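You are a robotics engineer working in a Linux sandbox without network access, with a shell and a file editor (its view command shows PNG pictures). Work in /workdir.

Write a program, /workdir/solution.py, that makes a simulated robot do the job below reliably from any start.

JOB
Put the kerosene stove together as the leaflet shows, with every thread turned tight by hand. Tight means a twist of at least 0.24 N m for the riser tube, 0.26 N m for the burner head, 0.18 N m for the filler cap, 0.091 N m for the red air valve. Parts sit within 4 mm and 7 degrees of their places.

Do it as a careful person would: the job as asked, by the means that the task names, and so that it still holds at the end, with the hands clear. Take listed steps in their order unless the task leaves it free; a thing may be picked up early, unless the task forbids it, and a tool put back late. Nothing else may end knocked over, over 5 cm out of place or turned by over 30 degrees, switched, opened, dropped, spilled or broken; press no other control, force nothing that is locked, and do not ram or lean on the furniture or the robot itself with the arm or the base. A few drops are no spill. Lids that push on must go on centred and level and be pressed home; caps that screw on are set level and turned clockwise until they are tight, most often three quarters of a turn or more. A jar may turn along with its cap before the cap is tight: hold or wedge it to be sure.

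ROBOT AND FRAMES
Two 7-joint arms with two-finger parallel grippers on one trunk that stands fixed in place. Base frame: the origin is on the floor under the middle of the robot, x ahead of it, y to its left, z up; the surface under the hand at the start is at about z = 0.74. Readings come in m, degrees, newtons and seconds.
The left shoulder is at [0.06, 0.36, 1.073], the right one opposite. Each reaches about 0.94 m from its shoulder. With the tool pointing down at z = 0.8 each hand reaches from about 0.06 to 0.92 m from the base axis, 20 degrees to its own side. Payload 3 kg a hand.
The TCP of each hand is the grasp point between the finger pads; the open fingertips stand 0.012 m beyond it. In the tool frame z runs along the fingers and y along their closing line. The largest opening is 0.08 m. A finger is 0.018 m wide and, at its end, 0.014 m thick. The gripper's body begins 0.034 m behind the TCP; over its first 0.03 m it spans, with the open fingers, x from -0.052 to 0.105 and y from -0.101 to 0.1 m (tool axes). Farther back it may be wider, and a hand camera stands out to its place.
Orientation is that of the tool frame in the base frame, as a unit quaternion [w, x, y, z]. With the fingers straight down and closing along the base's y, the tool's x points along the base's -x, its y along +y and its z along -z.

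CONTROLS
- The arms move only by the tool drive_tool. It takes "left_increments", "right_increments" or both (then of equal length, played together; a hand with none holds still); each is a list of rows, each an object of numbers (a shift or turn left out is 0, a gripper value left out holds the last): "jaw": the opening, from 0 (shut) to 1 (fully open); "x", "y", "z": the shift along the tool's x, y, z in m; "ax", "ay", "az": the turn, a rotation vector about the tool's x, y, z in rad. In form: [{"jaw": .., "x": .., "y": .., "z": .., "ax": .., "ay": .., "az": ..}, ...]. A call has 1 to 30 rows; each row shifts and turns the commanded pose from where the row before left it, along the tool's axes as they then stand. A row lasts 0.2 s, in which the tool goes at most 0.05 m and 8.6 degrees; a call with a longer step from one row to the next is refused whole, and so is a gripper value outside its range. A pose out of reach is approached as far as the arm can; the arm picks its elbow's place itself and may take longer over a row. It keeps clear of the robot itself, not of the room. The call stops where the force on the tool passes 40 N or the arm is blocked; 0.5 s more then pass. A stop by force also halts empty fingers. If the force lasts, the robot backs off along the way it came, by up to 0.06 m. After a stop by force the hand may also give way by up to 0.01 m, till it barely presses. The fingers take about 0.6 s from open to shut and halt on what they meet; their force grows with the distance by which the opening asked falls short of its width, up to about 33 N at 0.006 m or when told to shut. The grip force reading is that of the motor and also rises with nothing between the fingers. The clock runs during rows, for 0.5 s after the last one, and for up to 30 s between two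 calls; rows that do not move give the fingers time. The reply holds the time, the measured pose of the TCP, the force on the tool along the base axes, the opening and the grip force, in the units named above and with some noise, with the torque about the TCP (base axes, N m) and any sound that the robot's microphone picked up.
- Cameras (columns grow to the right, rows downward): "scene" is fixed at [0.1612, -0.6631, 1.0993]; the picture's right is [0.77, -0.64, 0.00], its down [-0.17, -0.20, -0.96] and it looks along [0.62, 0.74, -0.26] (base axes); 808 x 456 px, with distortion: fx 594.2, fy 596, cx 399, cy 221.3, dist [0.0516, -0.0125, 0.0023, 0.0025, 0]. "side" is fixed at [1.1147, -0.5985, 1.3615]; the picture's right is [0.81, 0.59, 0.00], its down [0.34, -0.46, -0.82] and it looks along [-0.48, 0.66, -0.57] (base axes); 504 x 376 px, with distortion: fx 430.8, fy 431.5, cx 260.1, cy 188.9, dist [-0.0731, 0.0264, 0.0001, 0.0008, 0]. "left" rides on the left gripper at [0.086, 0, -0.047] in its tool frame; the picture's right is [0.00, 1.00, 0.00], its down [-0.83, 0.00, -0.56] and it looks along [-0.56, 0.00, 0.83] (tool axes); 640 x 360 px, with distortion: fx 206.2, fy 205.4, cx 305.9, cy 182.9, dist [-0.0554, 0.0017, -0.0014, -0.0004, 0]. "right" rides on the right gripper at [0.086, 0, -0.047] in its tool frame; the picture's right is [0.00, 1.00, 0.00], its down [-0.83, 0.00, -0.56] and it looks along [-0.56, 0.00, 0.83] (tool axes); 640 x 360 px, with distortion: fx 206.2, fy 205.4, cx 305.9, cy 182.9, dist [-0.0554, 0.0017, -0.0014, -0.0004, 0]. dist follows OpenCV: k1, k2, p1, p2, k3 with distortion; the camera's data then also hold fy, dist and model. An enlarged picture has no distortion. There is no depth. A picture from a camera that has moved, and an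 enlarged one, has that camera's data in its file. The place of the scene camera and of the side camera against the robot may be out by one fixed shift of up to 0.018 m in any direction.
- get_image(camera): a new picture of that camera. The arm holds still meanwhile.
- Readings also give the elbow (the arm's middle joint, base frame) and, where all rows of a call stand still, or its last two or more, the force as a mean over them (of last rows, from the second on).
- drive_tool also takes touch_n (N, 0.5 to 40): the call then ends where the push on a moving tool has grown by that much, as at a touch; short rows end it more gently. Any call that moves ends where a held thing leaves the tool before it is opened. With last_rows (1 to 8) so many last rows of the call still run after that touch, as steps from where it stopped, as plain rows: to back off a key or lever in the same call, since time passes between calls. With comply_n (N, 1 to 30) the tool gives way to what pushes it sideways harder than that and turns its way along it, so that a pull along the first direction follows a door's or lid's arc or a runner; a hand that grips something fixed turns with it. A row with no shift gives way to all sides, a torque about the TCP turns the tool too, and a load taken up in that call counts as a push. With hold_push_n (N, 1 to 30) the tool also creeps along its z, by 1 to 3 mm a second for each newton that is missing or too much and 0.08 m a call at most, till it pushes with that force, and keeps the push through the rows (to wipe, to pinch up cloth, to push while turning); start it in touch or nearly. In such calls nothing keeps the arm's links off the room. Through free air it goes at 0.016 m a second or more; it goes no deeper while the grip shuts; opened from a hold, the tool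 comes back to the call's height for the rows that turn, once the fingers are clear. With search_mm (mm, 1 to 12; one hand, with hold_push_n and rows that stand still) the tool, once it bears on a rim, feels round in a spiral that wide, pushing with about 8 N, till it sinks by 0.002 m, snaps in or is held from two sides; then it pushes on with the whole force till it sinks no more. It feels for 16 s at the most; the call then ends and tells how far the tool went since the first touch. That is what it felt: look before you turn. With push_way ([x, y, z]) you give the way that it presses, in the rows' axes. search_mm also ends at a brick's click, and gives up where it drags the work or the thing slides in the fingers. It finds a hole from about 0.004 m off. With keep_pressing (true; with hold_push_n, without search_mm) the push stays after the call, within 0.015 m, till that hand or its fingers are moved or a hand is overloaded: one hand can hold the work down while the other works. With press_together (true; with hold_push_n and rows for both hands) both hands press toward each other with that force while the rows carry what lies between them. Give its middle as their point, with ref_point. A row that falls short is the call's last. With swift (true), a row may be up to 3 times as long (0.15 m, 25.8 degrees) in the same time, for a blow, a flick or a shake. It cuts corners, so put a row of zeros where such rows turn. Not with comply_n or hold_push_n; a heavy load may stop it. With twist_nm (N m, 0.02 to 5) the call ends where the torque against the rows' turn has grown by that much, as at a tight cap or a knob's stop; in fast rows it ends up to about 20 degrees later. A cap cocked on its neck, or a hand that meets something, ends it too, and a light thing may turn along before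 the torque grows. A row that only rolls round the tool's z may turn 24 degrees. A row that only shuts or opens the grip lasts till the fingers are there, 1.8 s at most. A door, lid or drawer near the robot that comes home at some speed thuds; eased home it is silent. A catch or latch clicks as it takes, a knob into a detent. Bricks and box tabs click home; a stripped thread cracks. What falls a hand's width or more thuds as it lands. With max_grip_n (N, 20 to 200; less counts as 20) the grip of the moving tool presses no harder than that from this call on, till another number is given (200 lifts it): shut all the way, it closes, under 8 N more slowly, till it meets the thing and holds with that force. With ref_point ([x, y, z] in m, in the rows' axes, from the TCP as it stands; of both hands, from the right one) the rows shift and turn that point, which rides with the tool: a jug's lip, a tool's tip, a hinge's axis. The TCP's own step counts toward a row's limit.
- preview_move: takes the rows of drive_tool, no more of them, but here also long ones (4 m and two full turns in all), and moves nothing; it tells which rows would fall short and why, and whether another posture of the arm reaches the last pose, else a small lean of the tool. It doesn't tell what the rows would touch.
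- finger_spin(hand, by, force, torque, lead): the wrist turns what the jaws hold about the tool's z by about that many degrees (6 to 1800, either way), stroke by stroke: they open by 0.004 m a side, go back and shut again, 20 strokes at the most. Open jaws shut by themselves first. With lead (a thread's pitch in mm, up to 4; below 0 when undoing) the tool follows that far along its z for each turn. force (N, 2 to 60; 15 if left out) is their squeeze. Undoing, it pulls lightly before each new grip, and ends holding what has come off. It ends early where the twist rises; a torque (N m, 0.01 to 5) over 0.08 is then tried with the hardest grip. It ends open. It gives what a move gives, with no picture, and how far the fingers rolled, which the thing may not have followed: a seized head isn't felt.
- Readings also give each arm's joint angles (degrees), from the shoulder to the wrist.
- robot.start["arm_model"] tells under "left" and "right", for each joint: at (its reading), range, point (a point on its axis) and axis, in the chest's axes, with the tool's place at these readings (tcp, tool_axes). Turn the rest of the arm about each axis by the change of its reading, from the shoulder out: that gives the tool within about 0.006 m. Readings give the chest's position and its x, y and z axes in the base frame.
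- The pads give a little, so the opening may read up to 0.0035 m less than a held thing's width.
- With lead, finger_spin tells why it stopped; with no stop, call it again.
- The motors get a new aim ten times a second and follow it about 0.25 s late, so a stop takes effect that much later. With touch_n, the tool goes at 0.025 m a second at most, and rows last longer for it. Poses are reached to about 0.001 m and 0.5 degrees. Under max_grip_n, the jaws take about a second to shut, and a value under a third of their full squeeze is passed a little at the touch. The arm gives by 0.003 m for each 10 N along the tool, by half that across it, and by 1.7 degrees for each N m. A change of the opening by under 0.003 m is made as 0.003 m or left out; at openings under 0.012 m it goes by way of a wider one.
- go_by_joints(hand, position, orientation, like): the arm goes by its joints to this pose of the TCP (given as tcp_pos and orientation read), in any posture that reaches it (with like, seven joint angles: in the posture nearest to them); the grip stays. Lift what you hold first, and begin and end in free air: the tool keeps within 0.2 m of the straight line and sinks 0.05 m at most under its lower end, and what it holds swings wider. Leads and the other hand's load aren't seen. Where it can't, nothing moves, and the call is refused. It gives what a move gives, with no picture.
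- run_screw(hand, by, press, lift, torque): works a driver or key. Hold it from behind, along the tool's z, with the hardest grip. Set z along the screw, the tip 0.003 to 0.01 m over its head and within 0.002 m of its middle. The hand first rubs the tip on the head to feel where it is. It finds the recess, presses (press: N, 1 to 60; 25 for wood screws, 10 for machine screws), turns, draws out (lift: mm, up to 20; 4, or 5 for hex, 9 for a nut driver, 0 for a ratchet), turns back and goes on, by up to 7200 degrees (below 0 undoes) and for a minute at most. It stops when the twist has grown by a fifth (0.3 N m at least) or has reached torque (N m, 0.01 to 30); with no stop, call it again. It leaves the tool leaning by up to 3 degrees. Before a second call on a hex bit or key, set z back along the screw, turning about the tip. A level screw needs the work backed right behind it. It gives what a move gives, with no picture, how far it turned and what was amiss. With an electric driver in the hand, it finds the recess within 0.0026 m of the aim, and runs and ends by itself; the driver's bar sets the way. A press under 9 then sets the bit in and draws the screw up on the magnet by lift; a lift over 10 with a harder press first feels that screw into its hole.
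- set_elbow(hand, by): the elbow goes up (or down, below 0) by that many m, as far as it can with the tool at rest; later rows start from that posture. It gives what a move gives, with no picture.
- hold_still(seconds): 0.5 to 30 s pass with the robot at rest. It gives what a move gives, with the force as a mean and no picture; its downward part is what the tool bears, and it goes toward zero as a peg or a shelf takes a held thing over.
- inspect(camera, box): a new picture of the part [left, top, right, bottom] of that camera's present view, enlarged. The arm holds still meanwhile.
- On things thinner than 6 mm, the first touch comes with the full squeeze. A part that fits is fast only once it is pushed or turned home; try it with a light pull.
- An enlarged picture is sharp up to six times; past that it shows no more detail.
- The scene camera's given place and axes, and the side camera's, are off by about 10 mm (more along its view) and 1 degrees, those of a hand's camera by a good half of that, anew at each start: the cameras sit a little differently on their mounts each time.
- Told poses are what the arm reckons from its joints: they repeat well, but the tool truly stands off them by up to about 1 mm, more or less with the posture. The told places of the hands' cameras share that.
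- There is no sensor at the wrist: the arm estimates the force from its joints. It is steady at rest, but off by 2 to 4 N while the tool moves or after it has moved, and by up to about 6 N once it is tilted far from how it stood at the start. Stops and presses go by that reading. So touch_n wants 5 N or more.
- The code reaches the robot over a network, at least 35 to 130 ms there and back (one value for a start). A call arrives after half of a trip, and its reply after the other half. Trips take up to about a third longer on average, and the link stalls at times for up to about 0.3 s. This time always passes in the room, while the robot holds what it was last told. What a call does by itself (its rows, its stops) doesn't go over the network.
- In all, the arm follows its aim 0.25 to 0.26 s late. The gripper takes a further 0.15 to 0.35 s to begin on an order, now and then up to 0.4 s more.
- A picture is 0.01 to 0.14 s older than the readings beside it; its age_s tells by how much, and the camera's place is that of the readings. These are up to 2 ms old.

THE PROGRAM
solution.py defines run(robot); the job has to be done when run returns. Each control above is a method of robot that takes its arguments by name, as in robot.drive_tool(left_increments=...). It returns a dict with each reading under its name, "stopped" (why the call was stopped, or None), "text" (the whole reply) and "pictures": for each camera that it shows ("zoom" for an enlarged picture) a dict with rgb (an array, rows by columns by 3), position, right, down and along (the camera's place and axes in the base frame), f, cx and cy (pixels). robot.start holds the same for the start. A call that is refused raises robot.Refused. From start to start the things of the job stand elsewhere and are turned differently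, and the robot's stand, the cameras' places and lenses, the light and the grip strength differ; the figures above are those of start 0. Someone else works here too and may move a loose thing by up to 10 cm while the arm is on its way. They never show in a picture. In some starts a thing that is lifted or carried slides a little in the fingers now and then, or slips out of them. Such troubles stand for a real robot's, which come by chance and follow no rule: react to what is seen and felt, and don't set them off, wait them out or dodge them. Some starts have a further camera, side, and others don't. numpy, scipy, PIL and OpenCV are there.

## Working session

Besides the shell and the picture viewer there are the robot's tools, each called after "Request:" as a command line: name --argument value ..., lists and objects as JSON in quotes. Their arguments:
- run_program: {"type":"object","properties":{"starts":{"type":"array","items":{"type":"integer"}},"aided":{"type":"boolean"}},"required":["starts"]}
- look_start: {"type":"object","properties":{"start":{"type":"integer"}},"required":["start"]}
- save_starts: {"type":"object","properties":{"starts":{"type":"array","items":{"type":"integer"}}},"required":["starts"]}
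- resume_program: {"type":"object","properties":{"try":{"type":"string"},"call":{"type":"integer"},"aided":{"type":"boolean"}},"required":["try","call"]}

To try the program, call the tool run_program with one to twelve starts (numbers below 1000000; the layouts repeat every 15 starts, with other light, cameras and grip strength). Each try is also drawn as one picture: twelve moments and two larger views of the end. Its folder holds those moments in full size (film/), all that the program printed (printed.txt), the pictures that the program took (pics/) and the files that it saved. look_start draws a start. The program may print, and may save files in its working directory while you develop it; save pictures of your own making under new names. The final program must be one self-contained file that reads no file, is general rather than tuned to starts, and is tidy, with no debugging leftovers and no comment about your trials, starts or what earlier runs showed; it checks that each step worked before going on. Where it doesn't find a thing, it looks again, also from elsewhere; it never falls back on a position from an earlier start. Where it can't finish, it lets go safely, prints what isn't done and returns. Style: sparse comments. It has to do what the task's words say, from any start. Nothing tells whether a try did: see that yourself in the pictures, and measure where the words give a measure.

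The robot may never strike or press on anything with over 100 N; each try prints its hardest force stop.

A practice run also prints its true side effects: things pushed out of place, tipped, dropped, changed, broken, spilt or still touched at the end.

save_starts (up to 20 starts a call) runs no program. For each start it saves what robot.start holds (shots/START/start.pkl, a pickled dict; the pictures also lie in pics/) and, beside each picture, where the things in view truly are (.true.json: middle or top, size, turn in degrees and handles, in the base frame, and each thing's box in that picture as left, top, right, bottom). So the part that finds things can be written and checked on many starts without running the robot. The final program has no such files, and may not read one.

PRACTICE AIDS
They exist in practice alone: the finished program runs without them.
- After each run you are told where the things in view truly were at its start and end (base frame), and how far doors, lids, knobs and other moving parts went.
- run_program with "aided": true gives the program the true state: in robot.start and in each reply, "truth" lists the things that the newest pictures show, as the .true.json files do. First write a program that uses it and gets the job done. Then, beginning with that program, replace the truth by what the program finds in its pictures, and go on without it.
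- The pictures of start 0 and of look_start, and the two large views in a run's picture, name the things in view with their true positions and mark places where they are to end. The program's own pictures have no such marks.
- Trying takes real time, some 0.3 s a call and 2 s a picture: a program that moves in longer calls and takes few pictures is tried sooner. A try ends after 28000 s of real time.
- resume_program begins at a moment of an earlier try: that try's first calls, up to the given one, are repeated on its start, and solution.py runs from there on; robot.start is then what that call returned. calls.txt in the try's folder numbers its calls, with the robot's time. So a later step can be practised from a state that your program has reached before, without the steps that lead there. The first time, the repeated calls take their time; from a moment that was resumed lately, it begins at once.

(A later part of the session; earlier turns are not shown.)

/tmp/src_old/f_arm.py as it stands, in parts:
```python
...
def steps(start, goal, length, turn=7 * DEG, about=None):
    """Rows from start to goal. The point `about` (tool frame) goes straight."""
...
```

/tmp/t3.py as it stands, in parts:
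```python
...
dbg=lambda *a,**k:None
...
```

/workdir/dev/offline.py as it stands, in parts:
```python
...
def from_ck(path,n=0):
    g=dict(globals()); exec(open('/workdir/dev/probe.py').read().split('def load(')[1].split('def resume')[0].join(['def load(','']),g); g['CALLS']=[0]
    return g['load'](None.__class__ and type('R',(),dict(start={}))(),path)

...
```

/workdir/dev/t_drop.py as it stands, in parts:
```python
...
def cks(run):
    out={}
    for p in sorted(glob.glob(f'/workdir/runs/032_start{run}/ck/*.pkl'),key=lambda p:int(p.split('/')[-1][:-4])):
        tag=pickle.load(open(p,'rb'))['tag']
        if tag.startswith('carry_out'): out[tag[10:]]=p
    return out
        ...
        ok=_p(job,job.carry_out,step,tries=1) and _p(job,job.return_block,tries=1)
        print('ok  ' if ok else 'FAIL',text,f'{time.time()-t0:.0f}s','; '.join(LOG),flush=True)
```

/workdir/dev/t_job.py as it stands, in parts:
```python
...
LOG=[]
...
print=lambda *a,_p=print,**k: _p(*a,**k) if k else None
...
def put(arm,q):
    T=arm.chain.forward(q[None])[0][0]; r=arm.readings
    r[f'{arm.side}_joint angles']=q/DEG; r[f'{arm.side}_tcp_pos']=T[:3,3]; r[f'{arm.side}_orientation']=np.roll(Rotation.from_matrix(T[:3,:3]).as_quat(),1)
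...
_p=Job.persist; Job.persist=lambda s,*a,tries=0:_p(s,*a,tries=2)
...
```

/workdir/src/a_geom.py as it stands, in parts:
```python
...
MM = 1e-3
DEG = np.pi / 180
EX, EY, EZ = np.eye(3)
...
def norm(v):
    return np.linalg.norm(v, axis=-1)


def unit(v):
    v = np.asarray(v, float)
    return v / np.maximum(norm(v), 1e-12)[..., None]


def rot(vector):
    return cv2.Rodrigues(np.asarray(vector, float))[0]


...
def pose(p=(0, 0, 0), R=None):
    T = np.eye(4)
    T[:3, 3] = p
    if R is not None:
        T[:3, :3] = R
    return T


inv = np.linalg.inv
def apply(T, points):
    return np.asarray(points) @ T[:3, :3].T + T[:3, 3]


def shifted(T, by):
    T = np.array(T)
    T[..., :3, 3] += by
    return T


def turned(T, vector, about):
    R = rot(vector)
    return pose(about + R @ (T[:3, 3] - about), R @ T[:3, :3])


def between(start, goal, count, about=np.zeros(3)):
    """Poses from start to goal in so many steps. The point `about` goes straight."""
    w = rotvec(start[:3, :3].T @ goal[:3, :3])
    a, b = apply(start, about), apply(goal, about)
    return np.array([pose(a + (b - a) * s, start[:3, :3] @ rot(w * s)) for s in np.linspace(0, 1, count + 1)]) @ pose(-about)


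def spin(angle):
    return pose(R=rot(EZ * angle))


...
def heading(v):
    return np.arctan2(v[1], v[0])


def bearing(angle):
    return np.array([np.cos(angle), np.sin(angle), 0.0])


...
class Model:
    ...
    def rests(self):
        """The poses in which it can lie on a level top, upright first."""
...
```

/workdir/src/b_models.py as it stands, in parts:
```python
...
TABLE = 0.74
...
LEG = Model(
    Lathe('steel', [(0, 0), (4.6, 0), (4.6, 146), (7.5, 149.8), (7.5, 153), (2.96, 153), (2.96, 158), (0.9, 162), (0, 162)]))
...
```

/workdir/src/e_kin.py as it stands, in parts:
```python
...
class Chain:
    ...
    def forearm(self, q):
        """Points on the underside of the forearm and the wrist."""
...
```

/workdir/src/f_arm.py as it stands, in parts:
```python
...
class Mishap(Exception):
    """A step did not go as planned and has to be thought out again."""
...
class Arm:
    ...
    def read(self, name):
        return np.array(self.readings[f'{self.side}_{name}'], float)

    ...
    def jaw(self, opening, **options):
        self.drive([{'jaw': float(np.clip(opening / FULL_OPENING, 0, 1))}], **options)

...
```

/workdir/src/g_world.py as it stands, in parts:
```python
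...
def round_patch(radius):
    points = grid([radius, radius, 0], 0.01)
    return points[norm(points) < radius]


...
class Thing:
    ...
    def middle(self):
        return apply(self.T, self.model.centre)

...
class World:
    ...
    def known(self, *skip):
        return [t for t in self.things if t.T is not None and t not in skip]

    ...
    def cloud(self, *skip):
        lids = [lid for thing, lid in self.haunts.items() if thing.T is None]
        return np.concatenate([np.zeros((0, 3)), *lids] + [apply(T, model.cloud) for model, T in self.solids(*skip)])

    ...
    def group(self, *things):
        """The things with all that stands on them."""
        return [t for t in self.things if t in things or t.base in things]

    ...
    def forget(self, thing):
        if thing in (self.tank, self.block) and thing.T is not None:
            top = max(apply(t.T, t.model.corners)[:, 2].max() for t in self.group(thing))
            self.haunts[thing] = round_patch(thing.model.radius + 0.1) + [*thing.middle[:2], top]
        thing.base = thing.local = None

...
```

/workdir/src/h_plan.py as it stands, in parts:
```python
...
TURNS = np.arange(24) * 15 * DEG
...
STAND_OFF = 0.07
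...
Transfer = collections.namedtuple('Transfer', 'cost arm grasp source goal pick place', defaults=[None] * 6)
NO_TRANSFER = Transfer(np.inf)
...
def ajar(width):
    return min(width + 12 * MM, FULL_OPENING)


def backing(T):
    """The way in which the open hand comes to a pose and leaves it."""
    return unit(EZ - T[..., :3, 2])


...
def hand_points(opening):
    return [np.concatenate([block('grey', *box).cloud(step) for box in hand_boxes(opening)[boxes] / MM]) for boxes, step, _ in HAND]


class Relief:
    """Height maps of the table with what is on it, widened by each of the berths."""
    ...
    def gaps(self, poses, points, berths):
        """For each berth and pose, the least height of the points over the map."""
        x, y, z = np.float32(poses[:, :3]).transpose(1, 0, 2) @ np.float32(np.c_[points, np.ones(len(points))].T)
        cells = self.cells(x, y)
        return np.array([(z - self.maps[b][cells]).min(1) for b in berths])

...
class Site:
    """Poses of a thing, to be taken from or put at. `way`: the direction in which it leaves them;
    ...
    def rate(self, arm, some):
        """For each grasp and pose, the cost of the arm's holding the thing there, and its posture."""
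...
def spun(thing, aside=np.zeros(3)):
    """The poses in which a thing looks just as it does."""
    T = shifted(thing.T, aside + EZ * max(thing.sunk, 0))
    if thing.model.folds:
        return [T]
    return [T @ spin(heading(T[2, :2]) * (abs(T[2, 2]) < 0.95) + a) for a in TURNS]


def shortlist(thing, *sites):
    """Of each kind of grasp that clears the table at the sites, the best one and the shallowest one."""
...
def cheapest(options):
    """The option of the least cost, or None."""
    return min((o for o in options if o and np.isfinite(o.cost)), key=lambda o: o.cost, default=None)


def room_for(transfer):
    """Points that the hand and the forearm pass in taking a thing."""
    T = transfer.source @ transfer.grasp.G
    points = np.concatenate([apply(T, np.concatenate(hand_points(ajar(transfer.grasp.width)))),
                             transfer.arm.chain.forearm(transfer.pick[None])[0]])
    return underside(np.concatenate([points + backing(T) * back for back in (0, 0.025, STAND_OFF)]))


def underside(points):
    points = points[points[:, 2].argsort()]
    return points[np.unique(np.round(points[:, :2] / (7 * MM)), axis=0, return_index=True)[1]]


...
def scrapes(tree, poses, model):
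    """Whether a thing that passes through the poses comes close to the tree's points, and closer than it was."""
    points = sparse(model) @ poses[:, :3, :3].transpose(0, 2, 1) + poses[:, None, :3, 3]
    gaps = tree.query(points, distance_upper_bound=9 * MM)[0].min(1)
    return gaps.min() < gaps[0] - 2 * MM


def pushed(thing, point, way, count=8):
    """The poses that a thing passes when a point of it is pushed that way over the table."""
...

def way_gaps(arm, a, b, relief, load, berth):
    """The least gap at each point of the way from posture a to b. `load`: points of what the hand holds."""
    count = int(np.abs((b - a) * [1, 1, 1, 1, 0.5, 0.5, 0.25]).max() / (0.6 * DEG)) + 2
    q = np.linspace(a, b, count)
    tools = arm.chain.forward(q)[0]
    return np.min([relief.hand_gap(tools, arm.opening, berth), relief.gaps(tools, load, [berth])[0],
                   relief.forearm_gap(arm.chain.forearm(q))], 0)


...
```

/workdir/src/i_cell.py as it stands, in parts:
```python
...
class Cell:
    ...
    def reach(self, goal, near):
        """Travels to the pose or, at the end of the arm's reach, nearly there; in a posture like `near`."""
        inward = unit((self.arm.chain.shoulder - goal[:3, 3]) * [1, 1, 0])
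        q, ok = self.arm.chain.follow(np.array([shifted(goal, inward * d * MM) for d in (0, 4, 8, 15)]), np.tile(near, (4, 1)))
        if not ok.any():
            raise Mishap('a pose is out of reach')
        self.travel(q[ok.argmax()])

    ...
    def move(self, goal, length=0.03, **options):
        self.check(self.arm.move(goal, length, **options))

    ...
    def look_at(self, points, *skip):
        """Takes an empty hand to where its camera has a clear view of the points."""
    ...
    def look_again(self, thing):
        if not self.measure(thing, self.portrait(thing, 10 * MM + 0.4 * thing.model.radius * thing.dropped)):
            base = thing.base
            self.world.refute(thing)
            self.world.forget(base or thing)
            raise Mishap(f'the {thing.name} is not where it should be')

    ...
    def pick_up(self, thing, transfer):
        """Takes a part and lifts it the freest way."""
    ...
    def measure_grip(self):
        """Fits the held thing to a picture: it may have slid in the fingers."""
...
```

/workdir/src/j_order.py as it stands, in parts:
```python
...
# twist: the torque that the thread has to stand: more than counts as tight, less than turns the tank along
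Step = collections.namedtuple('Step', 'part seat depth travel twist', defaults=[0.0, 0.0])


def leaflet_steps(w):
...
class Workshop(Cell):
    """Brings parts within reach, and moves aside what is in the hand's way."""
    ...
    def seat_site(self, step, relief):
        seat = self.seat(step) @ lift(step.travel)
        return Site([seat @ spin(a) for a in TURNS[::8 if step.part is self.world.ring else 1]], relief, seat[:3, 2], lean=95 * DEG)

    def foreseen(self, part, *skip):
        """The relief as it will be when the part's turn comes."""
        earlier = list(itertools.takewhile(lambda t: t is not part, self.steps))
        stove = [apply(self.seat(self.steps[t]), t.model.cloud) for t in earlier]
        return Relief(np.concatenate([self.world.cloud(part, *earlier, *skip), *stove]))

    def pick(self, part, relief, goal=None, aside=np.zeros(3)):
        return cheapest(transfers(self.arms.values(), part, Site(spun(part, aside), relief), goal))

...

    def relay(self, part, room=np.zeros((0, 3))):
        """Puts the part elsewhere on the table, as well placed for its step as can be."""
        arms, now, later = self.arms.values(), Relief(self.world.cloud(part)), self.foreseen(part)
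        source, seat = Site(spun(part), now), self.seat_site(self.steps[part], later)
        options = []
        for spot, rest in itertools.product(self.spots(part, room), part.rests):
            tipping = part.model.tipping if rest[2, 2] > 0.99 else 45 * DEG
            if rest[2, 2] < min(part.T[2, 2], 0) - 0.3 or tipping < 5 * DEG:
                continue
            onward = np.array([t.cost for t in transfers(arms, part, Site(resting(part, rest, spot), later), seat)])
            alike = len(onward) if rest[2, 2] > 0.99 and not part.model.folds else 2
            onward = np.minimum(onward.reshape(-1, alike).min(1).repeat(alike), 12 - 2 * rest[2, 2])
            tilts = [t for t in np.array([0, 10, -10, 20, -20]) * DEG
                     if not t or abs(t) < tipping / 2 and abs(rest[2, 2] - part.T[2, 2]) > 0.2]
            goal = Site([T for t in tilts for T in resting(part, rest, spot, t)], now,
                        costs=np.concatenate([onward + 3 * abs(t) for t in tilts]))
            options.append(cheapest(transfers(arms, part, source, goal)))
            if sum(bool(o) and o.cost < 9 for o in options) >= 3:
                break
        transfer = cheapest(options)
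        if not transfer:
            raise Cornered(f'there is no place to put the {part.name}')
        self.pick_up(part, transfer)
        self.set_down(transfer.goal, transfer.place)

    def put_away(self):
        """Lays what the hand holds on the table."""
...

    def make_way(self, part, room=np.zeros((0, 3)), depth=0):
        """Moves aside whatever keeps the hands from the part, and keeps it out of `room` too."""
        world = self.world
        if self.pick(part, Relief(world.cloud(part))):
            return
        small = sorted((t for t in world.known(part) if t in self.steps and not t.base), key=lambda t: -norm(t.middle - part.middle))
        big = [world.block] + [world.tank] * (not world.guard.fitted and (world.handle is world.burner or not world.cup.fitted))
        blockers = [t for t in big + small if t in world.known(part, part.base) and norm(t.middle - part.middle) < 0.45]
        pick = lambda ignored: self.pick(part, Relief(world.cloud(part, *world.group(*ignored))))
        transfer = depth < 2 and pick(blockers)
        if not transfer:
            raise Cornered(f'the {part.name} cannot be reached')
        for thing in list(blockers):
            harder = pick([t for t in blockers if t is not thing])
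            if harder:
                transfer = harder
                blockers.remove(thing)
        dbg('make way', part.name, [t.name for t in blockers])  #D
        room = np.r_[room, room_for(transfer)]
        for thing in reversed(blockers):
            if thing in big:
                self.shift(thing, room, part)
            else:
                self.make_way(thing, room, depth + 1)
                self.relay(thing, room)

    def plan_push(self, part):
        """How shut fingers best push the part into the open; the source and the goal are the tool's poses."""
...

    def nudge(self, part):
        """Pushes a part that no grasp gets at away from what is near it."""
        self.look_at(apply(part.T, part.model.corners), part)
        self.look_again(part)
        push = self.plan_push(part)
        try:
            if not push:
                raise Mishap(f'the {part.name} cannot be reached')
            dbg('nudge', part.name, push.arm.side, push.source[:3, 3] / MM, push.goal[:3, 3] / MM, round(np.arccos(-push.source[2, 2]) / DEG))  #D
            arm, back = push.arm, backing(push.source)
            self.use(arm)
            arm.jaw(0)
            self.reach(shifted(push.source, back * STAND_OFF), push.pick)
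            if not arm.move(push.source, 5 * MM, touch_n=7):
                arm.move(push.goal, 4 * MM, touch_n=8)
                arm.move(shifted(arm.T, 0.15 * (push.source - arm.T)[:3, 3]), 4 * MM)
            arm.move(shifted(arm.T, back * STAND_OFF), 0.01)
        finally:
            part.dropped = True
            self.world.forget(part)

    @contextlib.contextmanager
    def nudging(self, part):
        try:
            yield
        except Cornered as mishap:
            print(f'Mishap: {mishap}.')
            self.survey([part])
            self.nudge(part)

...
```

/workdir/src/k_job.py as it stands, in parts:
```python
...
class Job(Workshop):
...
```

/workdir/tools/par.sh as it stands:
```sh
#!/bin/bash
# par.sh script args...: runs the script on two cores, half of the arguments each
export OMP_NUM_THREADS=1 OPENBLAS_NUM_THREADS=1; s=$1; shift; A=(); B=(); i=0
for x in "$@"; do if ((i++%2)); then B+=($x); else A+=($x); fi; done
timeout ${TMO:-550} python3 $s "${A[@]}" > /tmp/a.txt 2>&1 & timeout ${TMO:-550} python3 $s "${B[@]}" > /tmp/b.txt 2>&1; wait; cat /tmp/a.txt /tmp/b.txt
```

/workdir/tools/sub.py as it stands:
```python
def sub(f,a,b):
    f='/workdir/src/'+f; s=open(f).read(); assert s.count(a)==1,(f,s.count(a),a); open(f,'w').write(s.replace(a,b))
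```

```bash
cd /workdir && cat dev/probe.py dev/scen.py dev/offline.py; cat tools/sub.py; grep -h "leaflet" runs/035_*/log.txt | grep -v False | awk '{print $(NF-3),$(NF-2),$(NF-1),$NF}' | sed -n '1~4p' | head -14
```

```text
def _probe(self, *a):
    pass
Job.probe = _probe
_drive=Arm.call
def _stops(self,control,**k):
    r=_drive(self,control,**k); s=r.get('stopped')
    extra=[l for l in r['text'].split('\n') if re.search('sound|crack|thud|click|heard',l,re.I)]
    if extra or s and not re.search('torque grew|force on the tool changed',s): dbg('STOP',control,s,*extra)
    return r
Arm.call=_stops
def save(job,tag):
    w=job.world; os.makedirs('ck',exist_ok=True)
    st=dict(tag=tag,things=[(t.local,t.base and t.base.name,t.certainty) for t in w.things],top=w.top,tight=[t.name for t in job.finished],home=job.block_home,arm=job.arm.side,out=[a.side for a in job.out],
            arms={s:(a.mount,a.table_tone,a.offset,a.lens) for s,a in job.arms.items()},readings={k:v for k,v in job.arm.readings.items() if k not in('pictures','truth')},calls=CALLS[0],told={s:a.told for s,a in job.arms.items()},dropped=[t.dropped for t in w.things])
    pickle.dump(st,open(f'ck/{CALLS[0]}.pkl','wb')); dbg('CHECKPOINT',tag)
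_p = Job.persist
def _persist(s,task,*a,tries=0):
    if not s.held: save(s,task.__name__+' '+(a[0].part.name if a and isinstance(a[0],Step) else ''))
    return _p(s,task,*a,tries=min(tries or 9,TRIES))
TRIES=7
Job.persist=_persist
_t=Job.tighten
def _tighten(s,step): save(s,'tighten '+step.part.name); return _t(s,step)
Job.tighten=_tighten
def load(robot,path):
    st=pickle.load(open(path,'rb')); CALLS[0]=st['calls']
    real=robot.start
    class Proxy:
        start=dict(st['readings'],pictures={s:v[3] for s,v in st['arms'].items()})
        def __getattr__(self,k): return getattr(robot,k)
    job=Job(Proxy()); w=job.world; by={t.name:t for t in w.things}
    for t,(local,base,c) in zip(w.things,st['things']): t.local,t.base,t.certainty=local,by.get(base),c
    w.top=st['top']; w.leaflet_views=[None]*4; job.finished={by[n] for n in st['tight']}; job.block_home=st['home']
    job.arm=job.arms[st['arm']]; job.out={job.arms[s] for s in st['out']}
    for s,(m,tone,off,_) in st['arms'].items(): a=job.arms[s]; a.mount,a.table_tone,a.offset=m,tone,off; a.told=st.get('told',{}).get(s,MOUNT)
    for t,d in zip(w.things,st.get('dropped',[])): t.dropped=d
    for t in (w.riser,w.burner):
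        if t in job.finished: w.hold_tank_by(t)
    return job
def resume(robot,path,last=None):
    job=load(robot,path)
    for step in job.steps.values():
        if step.part not in job.finished and not job.persist(job.carry_out,step) or step.part.name==last: break
    else:
        if job.block_home is not None: job.persist(job.return_block)
        job.persist(job.park)
    print([s.part.name for s in job.steps.values() if s.part not in job.finished])

# dev: forces rarely used recoveries
SC=dict(rng=None,done=set())
_carry=Job.carry_out
def _scen(self,step):
    w,part=self.world,step.part
    if SC['rng'] is None: SC['rng']=np.random.default_rng(int(abs(w.tank.T[0,3])*1e7))
    if part not in SC['done']:
        SC['done'].add(part); r=SC['rng'].random()
        if part in(w.cup,w.outer_cap) and r<0.25:
            dbg('SCENARIO drag by',w.handle.name); a=SC['rng'].uniform(0,6.28)
            self.shift(w.tank,round_patch(0.02)+w.tank.T[:3,3]+bearing(a)*0.06)
        elif part in(w.valve,w.riser,w.inner_cap,w.guard,w.ring,w.burner,w.strainer) and r<0.13:
            dbg('SCENARIO nudge',part.name); self.survey([part]); self.nudge(part)
        elif part is w.legs[1] and r<0.35:
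            dbg('SCENARIO lay and nudge',part.name); self.survey([part]); self.relay(part); self.nudge(part)
    return _carry(self,step)
_scen.__name__='carry_out'
Job.carry_out=_scen
exec(open('/workdir/tools/lib.py').read())
import time
NAMES={'stove tank':'tank','fuel strainer':'strainer','pump plunger':'plunger','copper spirit cup':'cup','inner flame cap':'inner_cap','outer flame cap':'outer_cap','wind guard':'guard','pan ring':'ring','filler cap':'filler_cap','red air valve':'valve','riser tube':'riser','burner head':'burner'}
def truth(s):
    out={}
    for f in glob.glob(f'/workdir/shots/{s}/pics/*.true.json'):
        for t in json.load(open(f))['things']: out[(t['name'],tuple(t['centre']))]=t
    return list(out.values())
class FakeRobot:
    def __init__(s,n): s.start=pickle.load(open(f'/workdir/shots/{n}/start.pkl','rb'))
def make_job(n,seed=0):
    rng=np.random.default_rng(seed*100+n)
    job=Job(FakeRobot(n)); w=job.world; tr=truth(n)
    for t in tr:
        if t['name'] in NAMES:
            th=getattr(w,NAMES[t['name']]); m=th.model
            rest=min(th.rests,key=lambda T:abs(np.arccos(np.clip(T[2,2],-1,1))/DEG-t['tilt']))
            T=spin(t['yaw']*DEG if t['tilt']<20 else rng.uniform(0,6.28))@rest
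            th.T=shifted(T,(np.array(t['centre'])-apply(T,(m.low+m.high)/2))*[1,1,0]+EZ*TABLE)
    legs=[t for t in tr if t['name']=='stove leg']; a=legs[0]['yaw']*DEG
    p=np.mean([t['centre'] for t in legs],0)
    if len(legs)<3: print('legs missing',n)
    w.block.T=pose([*(p+bearing(a)*0.055)[:2],TABLE])@spin(a)
    for l,s in zip(w.legs,SLOTS): l.T=w.block.T@s
    w.leaflet.T=pose([0.975,0.05,TABLE])
    w.top=np.array([(0.551,-.65),(0.551,.65),(1.25,.65),(1.25,-.65)])
    for t in w.things:
        if t.T is None: print('missing',n,t.name)
    return job
def from_ck(path,n=0):
    g=dict(globals()); exec(open('/workdir/dev/probe.py').read().split('def load(')[1].split('def resume')[0].join(['def load(','']),g); g['CALLS']=[0]
    return g['load'](None.__class__ and type('R',(),dict(start={}))(),path)

Thing.fixtures=()
def sub(f,a,b):
    f='/workdir/src/'+f; s=open(f).read(); assert s.count(a)==1,(f,s.count(a),a); open(f,'w').write(s.replace(a,b))
(([968.77, 5.78, 740.02]), -13.208108906753308)
9.36, 740. ]), 7.010928240461187)
(([983.45, -86.15, 740.01]), -7.595984848054389)
-39.94, 740. ]), -0.5471637361113033)
(([970.09, 48.89, 740.01]), 7.941807004535075)
93.4 , 740.01]), 0.601348983570378)
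-26.71, 740. ]), 5.569303673653471)
(([993.46, 51.64, 740.02]), -18.24462795970397)
(([991.62, 77.16, 740.01]), 8.563376897886615)
199.2 , 740.01]), -0.11649443202318631)
-72.23, 740. ]), 1.785580484041301)
(([972.68, 204.15, 740.02]), -8.575708974027908)
```

```bash
cd /workdir && cat > /tmp/e4.py <<'EOF'
exec(open('tools/sub.py').read())
sub('h_plan.py', '''def room_for(transfer):
    """Points that the hand and the forearm pass in taking a thing."""
    T = transfer.source @ transfer.grasp.G
    points = np.concatenate([apply(T, np.concatenate(hand_points(ajar(transfer.grasp.width)))),
                             transfer.arm.chain.forearm(transfer.pick[None])[0]])
    return underside(np.concatenate([points + backing(T) * back for back in (0, 0.025, STAND_OFF)]))
''', '''def room_for(transfer):
    """Points that the hand and the forearm pass at both ends of a transfer."""
    hand, out = np.concatenate(hand_points(ajar(transfer.grasp.width))), []
    for T, q in zip([transfer.source, transfer.goal] @ transfer.grasp.G, (transfer.pick, transfer.place)):
        points = np.r_[apply(T, hand), transfer.arm.chain.forearm(q[None])[0]]
        out += [points + backing(T) * back for back in (0, 0.025, STAND_OFF)]
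    return underside(np.concatenate(out))
''')
sub('h_plan.py', '''def way_gaps(arm''', '''def strokes_past(thing):
    """Poses of a leg that lies just over the table: beside the thing, halfway and at the end of a sweep."""
    points = apply(thing.T, thing.model.cloud) - thing.middle
    for a, side, past in itertools.product(TURNS, (-1, 1), (0.03, 0.012)):
        across = bearing(a + side * np.pi / 2)
        foot = thing.middle + across * ((points @ across).min() - 11 * MM) + bearing(a) * past
        start = pose([*foot[:2], TABLE + 7 * MM], rot(EZ * (a + np.pi)) @ rot(EY * 86 * DEG))
        for length, turn in itertools.product((0.05, 0.09, 0.13), np.array([0, 25, 50]) * DEG):
            yield between(start, shifted(turned(start, EZ * side * turn, foot), length * bearing(a + side * (np.pi + turn) / 2)), 2)


def way_gaps(arm''')
sub('j_order.py', '''    def relay(self, part, room=np.zeros((0, 3))):
        """Puts the part elsewhere on the table, as well placed for its step as can be."""
        arms, now, later = self.arms.values(), Relief(self.world.cloud(part)), self.foreseen(part)
        source, seat = Site(spun(part), now), self.seat_site(self.steps[part], later)
''', '''    def relay(self, part, room=NOWHERE, use=None):
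        """Puts the part elsewhere on the table, as well placed as can be for its step, or for the site of another use."""
        arms, now = self.arms.values(), Relief(self.world.cloud(part))
        later = now if use else self.foreseen(part)
        source, seat = Site(spun(part), now), use or self.seat_site(self.steps[part], later)
''')
sub('j_order.py', '''    def make_way(self, part, room=np.zeros((0, 3)), depth=0):
        """Moves aside whatever keeps the hands from the part, and keeps it out of `room` too."""
        world = self.world
        if self.pick(part, Relief(world.cloud(part))):
            return
''', '''    def make_way(self, part, room=NOWHERE, depth=0, plan=None):
        """Moves aside whatever keeps the hands from the part, and keeps it out of `room` too.
        `plan`: finds the transfer to make way for, given the obstacles; by default the part's being taken."""
        world, plan = self.world, plan or (lambda cloud: self.pick(part, Relief(cloud)))
        if plan(world.cloud(part)):
            return
''')
sub('j_order.py', "pick = lambda ignored: self.pick(part, Relief(world.cloud(part, *world.group(*ignored))))", "pick = lambda ignored: plan(world.cloud(part, *world.group(*ignored)))")
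old=open('src/j_order.py').read()
a=old.index('    def nudge(self, part):'); b=old.index('    @contextlib.contextmanager')
sub('j_order.py', old[a:b], '''    def push(self, plan):
        dbg('nudge', plan.arm.side, plan.source[:3, 3] / MM, plan.goal[:3, 3] / MM, round(np.arccos(-plan.source[2, 2]) / DEG))  #D
        arm, back = plan.arm, backing(plan.source)
        self.use(arm)
        arm.jaw(0)
        self.reach(shifted(plan.source, back * STAND_OFF), plan.pick)
        if not arm.move(plan.source, 5 * MM, touch_n=7):
            arm.move(plan.goal, 4 * MM, touch_n=8)
            arm.move(shifted(arm.T, 0.15 * (plan.source - arm.T)[:3, 3]), 4 * MM)
        arm.move(shifted(arm.T, back * STAND_OFF), 0.01)

    def sweeps(self, part, cloud):
        """The ways to sweep the part nearer with a leg, as transfers of the leg; with the one in the hand, if there is one."""
        relief, whole, tree = Relief(cloud), Relief(np.r_[cloud, apply(part.T, part.model.cloud)]), cKDTree(cloud)
        far = lambda point: max(min(norm(point[:2] - a.chain.shoulder[:2]) for a in self.arms.values()), 0.8)
        ways, gains, out = [], [], []
        for way in strokes_past(part):
            gain = far(part.middle) - far(apply(way[-1] @ inv(way[0]), part.middle))
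            if gain > 0.02 and relief.gaps(poses := between(way[0], way[-1], 8), LEG.cloud, [0]).min() > 0:
                if not scrapes(tree, poses @ inv(way[0]) @ part.T, part.model):
                    ways.append(way)
                    gains.append(gain + 0.5 * norm(way[0, :2, 3] - part.middle[:2]))
        if ways:
            sites = [Site(poses, heights) for poses, heights in zip(np.swapaxes(ways, 0, 1), (whole, relief, relief))]
            some = [self.grasp._replace(G=inv(self.grip))] if self.held else [
                g for g in shortlist(self.world.legs[0], sites[0]) if not g.kind[0] and 25 * DEG < g.pitch < 75 * DEG]
            for arm in [self.arm] if self.held else self.arms.values():
                costs, q = np.array([site.rate(arm, some)[0] for site in sites]).max(0), [site.rate(arm, some)[1] for site in sites]
                costs[np.abs(np.diff(q, axis=0)).max((0, 3)) > 60 * DEG] = np.inf
                out += [Transfer(costs[g, k] + 50 * (0.2 - gains[k]), arm, some[g], ways[k][0], ways[k][2], q[0][g, k], q[2][g, k])
                        for k, g in enumerate(costs.argmin(0)) if np.isfinite(costs[g, k])]
        return out

    def rake(self, part):
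        """Draws a part that lies beyond reach nearer with one of the legs."""
        world, patch = self.world, round_patch(0.1) + part.middle
        legs = [leg for leg in world.known(part) if leg.model is LEG and not leg.fitted]
        if legs:
            self.make_way(part, patch, plan=lambda cloud: cheapest(self.sweeps(part, cloud)))
        for _ in range(2 * bool(legs)):
            sweeps = self.sweeps(part, world.cloud(part))
            if not sweeps:
                break
            use = Site([s.source for s in sweeps], Relief(world.cloud()), costs=[s.cost for s in sweeps])
            options = {leg: self.pick(leg, Relief(world.cloud(leg)), use) for leg in legs}
            leg = min(legs, key=lambda leg: (options[leg] or NO_TRANSFER).cost)
            if options[leg]:
                self.pick_up(leg, options[leg])
                return self.sweep(part)
            leg = min(legs, key=lambda leg: (self.pick(leg, Relief(world.cloud(leg))) or NO_TRANSFER).cost - 9 * (not leg.base))
            self.relay(leg, np.r_[patch, room_for(cheapest(sweeps))], use)
        raise Mishap(f'the {part.name} cannot be reached')

    def sweep(self, part):
        arm, leg = self.arm, self.held
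        self.measure_grip()
        plan = cheapest(self.sweeps(part, self.world.cloud(part, leg)))
        if not plan:
            raise Mishap(f'the {part.name} cannot be swept nearer')
        dbg('sweep', part.name, part.middle / MM, arm.side, round(plan.cost, 1), plan.source[:3, 3] / MM, plan.goal[:3, 3] / MM, round(heading(-plan.source[:3, 2]) / DEG), round(heading(-plan.goal[:3, 2]) / DEG))  #D
        self.reach(shifted(plan.source @ inv(self.grip), EZ * 0.04), plan.pick)
        self.measure_grip()
        foot, (start, end) = self.grip[:3, 3], [plan.source, plan.goal] @ inv(self.grip)
        self.move(start, 5 * MM, touch_n=8)
        dbg('rake down', apply(arm.T - start, foot) / MM, arm.read('ft_force'))  #D
        self.world.forget(part)
        arm.move(end, 4 * MM, about=foot, touch_n=8)
        dbg('swept', apply(arm.T - end, foot) / MM, arm.read('ft_force'))  #D
        self.move(between(arm.T, start, 10)[1], 4 * MM)
        self.move(shifted(arm.T, EZ * 0.04 + unit(arm.chain.shoulder - arm.T[:3, 3]) * 0.02), 0.01)
        self.put_away()

    def nudge(self, part):
        """Moves a part that no grasp gets at into the open."""
        self.look_at(apply(part.T, part.model.corners), part)
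        self.look_again(part)
        plan = self.plan_push(part)
        try:
            self.push(plan) if plan else self.rake(part)
        finally:
            part.dropped = True
            self.world.forget(part)

''')
s=open('src/j_order.py').read()
s=s.replace('np.zeros((0, 3))','NOWHERE').replace("defaults=[0.0, 0.0])\n","defaults=[0.0, 0.0])\nNOWHERE = np.zeros((0, 3))\n",1)
open('src/j_order.py','w').write(s)
EOF
python3 /tmp/e4.py; grep -n NOWHERE src/*.py; python3 --version
cat > dev/t_rake.py <<'EOF'
# offline: puts the part of a step beyond reach and sees whether the planner gets it back
__name__='x'; import sys; ARGS=sys.argv[1:]; sys.argv=['x']; exec(open('/workdir/dev/t_drop.py').read())
def push(self,p):
    part=PART[0]; self.use(p.arm); p.arm.jaw(0); self.reach(shifted(p.source,backing(p.source)*STAND_OFF),p.pick)
    way=unit((p.goal-p.source)[:3,3]); tip=(p.source[:3,3]+p.source[:3,2]*8*MM)*[1,1,0]
    part.T=pushed(part,tip+.026*way,.06*way)[-1]; put(p.arm,p.pick); p.arm.move(shifted(p.goal,EZ*.07)); LOG.append('push')
def sweep(self,part):
    leg=self.held; plan=cheapest(self.sweeps(part,self.world.cloud(part,leg)))
    if not plan: raise Mishap('no sweep in hand')
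    self.reach(shifted(plan.source@inv(self.grip),EZ*.04),plan.pick); put(self.arm,plan.place)
    part.T=plan.goal@inv(plan.source)@part.T; self.arm.move(shifted(self.arm.T,EZ*.04))
    LOG.append(f'SWEEP {leg.name} {self.arm.side[0]} p{self.grasp.pitch/DEG:.0f} h{self.grasp.G[2,3]/MM:.0f} e{self.grasp.G[0,3]/MM:.0f} to {(part.middle[:2]/MM).round()}'); leg.T=self.arm.T@self.grip
    self.put_away()
def nudge(self,part):
    PART[0]=part; p=self.plan_push(part); self.push(p) if p else self.rake(part)
PART=[None]; Workshop.push=push; Workshop.sweep=sweep; Workshop.nudge=nudge
def far_case(seed):
    rng=np.random.default_rng(seed); run=87+seed%12; C=cks(run); names=list(C)[:10]; name=names[(seed//12*3+seed)%len(names)]
    job=from_ck(C[name]); w=job.world; step=next(s for s in job.steps.values() if s.part.name==name); part=step.part
    if part.T is None: return None
    part.base=None; tree=cKDTree(w.cloud(part))
    for k in range(5000):
        p=np.array([rng.uniform(.9,1.01),rng.uniform(-.5,.3),0]); R=spin(rng.uniform(0,6.28))@part.rests[rng.integers(len(part.rests))]
        T=shifted(R,p-apply(R,part.model.centre)*[1,1,0]+EZ*TABLE); P=apply(T,part.model.cloud)
        far=min(norm(p[:2]-a.chain.shoulder[:2]) for a in job.arms.values()); L=apply(inv(w.leaflet.T),P)
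        if tree.query(P)[0].min()>1*MM and (L[:,0].max()<0 or abs(L[:,1]).min()>.21) and far>.9: break
    part.T=T; part.dropped=True
    return job,step,f'{seed} r{run} {name} at {(p[:2]/MM).round()} far {far/MM:.0f} gap {tree.query(P)[0].min()/MM:.0f} tilt {np.arccos(np.clip(T[2,2],-1,1))/DEG:.0f}'
for seed in map(int,ARGS):
    c=far_case(seed)
    if c:
        job,step,text=c; LOG.clear(); t0=time.time(); Job.tighten=lambda *a:None
        ok=_p(job,job.carry_out,step,tries=2); back=_p(job,job.return_block,tries=1)
        print('ok  ' if ok else 'FAIL','' if back else 'BLOCK',text,f'{time.time()-t0:.0f}s','; '.join(LOG),flush=True)
EOF
TMO=400 tools/par.sh dev/t_rake.py $(seq 0 15) | cut -c1-520
```

```text
src/j_order.py:8:NOWHERE = np.zeros((0, 3))
src/j_order.py:81:    def relay(self, part, room=NOWHERE, use=None):
src/j_order.py:110:        relief, spots = Relief(self.world.cloud(part)), list(self.spots(part, NOWHERE, 6))
src/j_order.py:120:    def make_way(self, part, room=NOWHERE, depth=0, plan=None):
src/j_order.py:279:            return NOWHERE
src/j_order.py:283:    def shift(self, thing, room=NOWHERE, spare=None, home=None):
Python 3.13.15
FAIL  0 r87 strainer at [989. 230.] far 938 gap 90 tilt 0 30s relay leg 1 r13.3 to [ 0.97 -0.56] tilt 79; relay leg 1 r14.6 to [ 0.97 -0.56] tilt 89; MISHAP the strainer cannot be reached; relay leg 1 r14.6 to [ 0.97 -0.56] tilt 89; relay leg 1 r14.6 to [ 0.97 -0.56] tilt 89; MISHAP the strainer cannot be reached
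ok    2 r89 air valve at [947.   7.] far 954 gap 21 tilt 90 37s make way air valve [tank]; shift tank [743, 116] [698, 206] 15 []; SWEEP leg 1 l p60 h136 e-3 to [883. -50.]; relay leg 1 l10.9 to [0.68 0.62] tilt 79; make way air valve [spirit cup, plunger]; relay plunger r1.4 to [ 0.74 -0.39] tilt 0; relay spirit cup l1.8 to [0.64 0.44] tilt 0; MISHAP no sweep in hand; relay leg 3 r8.6 to [ 0.86 -0.38] tilt 79; push; push; push; (air valve 1.9/-90)
FAIL BLOCK 4 r91 riser tube at [ 967. -199.] far 921 gap 29 tilt 0 46s make way riser tube [tank, burner head]; make way burner head [tank]; shift tank [675, -6] [690, 84] 15 []; relay burner head r2.3 to [ 0.69 -0.44] tilt 0; shift tank [690, 84] [690, 84] 0 []; MISHAP no sweep in hand; relay leg 1 r9.1 to [ 0.8  -0.47] tilt 79; SWEEP leg 3 r p40 h141 e-11 to [ 902. -254.]; relay leg 3 r8.3 to [ 0.87 -0.07] tilt 79; make way riser tube [block]; shift block [812, -313] [812, -433] 0 [leg 1]; make way riser tube [bl
ok    6 r93 burner head at [ 959. -225.] far 909 gap 80 tilt 137 32s relay burner head r22.2 to [ 0.63 -0.11] tilt 137; relay burner head r3.9 to [ 0.67 -0.17] tilt 67
ok    8 r95 outer flame cap at [ 940. -132.] far 909 gap 4 tilt 90 8s make way outer flame cap [tank]; shift tank [673, -48] [688, 72] 0 []; SWEEP leg 3 r p50 h99 e-5 to [ 917. -173.]; relay leg 3 r7.3 to [ 0.66 -0.46] tilt 99; make way outer flame cap [block]; shift block [795, -339] [765, -369] 0 []; (outer flame cap 3.3/-70); shift block [765, -369] [795, -339] 0 []
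FAIL BLOCK 10 r97 strainer at [1005. -334.] far 946 gap 176 tilt 90 6s MISHAP no sweep in hand; MISHAP there is no place to put the leg 1; MISHAP there is no place to put the leg 1
FAIL BLOCK 12 r87 spirit cup at [ 960. -415.] far 901 gap 86 tilt 0 16s make way spirit cup [block]; shift block [819, -395] [789, -515] 15 []; MISHAP no sweep in hand; MISHAP there is no place to put the leg 3; MISHAP there is no place to put the leg 3
ok    14 r89 inner flame cap at [ 991. -211.] far 943 gap 48 tilt 90 6s SWEEP leg 3 r p40 h141 e-11 to [ 915. -174.]; relay leg 3 r9.1 to [ 0.72 -0.34] tilt 89; make way inner flame cap [block]; shift block [821, -198] [761, -138] 0 []; (inner flame cap 3.1/60); shift block [761, -138] [821, -198] 0 []
ok    1 r88 filler cap at [956. 260.] far 902 gap 20 tilt 149 15s relay filler cap l21.7 to [0.78 0.44] tilt 149; relay filler cap l3.6 to [0.72 0.45] tilt 90
FAIL  3 r90 plunger at [ 957. -155.] far 920 gap 11 tilt 80 7s MISHAP the plunger cannot be reached; MISHAP the plunger cannot be reached
ok    5 r92 spirit cup at [ 974. -451.] far 919 gap 101 tilt 90 8s push; make way spirit cup [wind guard]; relay wind guard r0.7 to [ 0.64 -0.51] tilt 0; relay spirit cup r8.5 to [ 0.78 -0.43] tilt 90
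ok    7 r94 inner flame cap at [969. 218.] far 920 gap 4 tilt 180 12s make way inner flame cap [outer flame cap]; relay outer flame cap l0.8 to [0.69 0.44] tilt 0; SWEEP leg 1 l p40 h141 e-11 to [933. 338.]; relay leg 1 l9.4 to [0.78 0.17] tilt 89; relay inner flame cap l6.5 to [0.71 0.35] tilt 100; (inner flame cap 2.1/50)
ok    9 r96 wind guard at [979. 232.] far 928 gap 62 tilt 90 7s push; push; push; relay wind guard l3.4 to [0.78 0.43] tilt 90
ok    11 r98 filler cap at [956.  30.] far 955 gap 25 tilt 90 19s make way filler cap [tank]; shift tank [726, -10] [636, -40] 0 []; SWEEP leg 3 l p50 h99 e-5 to [863. -54.]; relay leg 3 l7.3 to [0.69 0.68] tilt 99; relay filler cap r5.3 to [0.61 0.25] tilt 90
ok    13 r88 burner head at [ 990. -434.] far 933 gap 110 tilt 57 11s SWEEP leg 3 r p40 h131 e-2 to [ 894. -353.]; relay leg 3 r5.5 to [ 0.69 -0.43] tilt 79; make way burner head [block]; shift block [823, -295] [748, -235] -15 []; (burner head 1.8/50); shift block [748, -235] [823, -295] 15 []
ok    15 r90 outer flame cap at [ 963. -383.] far 903 gap 85 tilt 0 8s SWEEP leg 1 r p40 h131 e-2 to [ 896. -329.]; relay leg 1 r7.5 to [ 0.69 -0.39] tilt 79; make way outer flame cap [block]; shift block [827, -272] [797, -137] 0 []; shift block [797, -137] [826, -272] 0 []
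```

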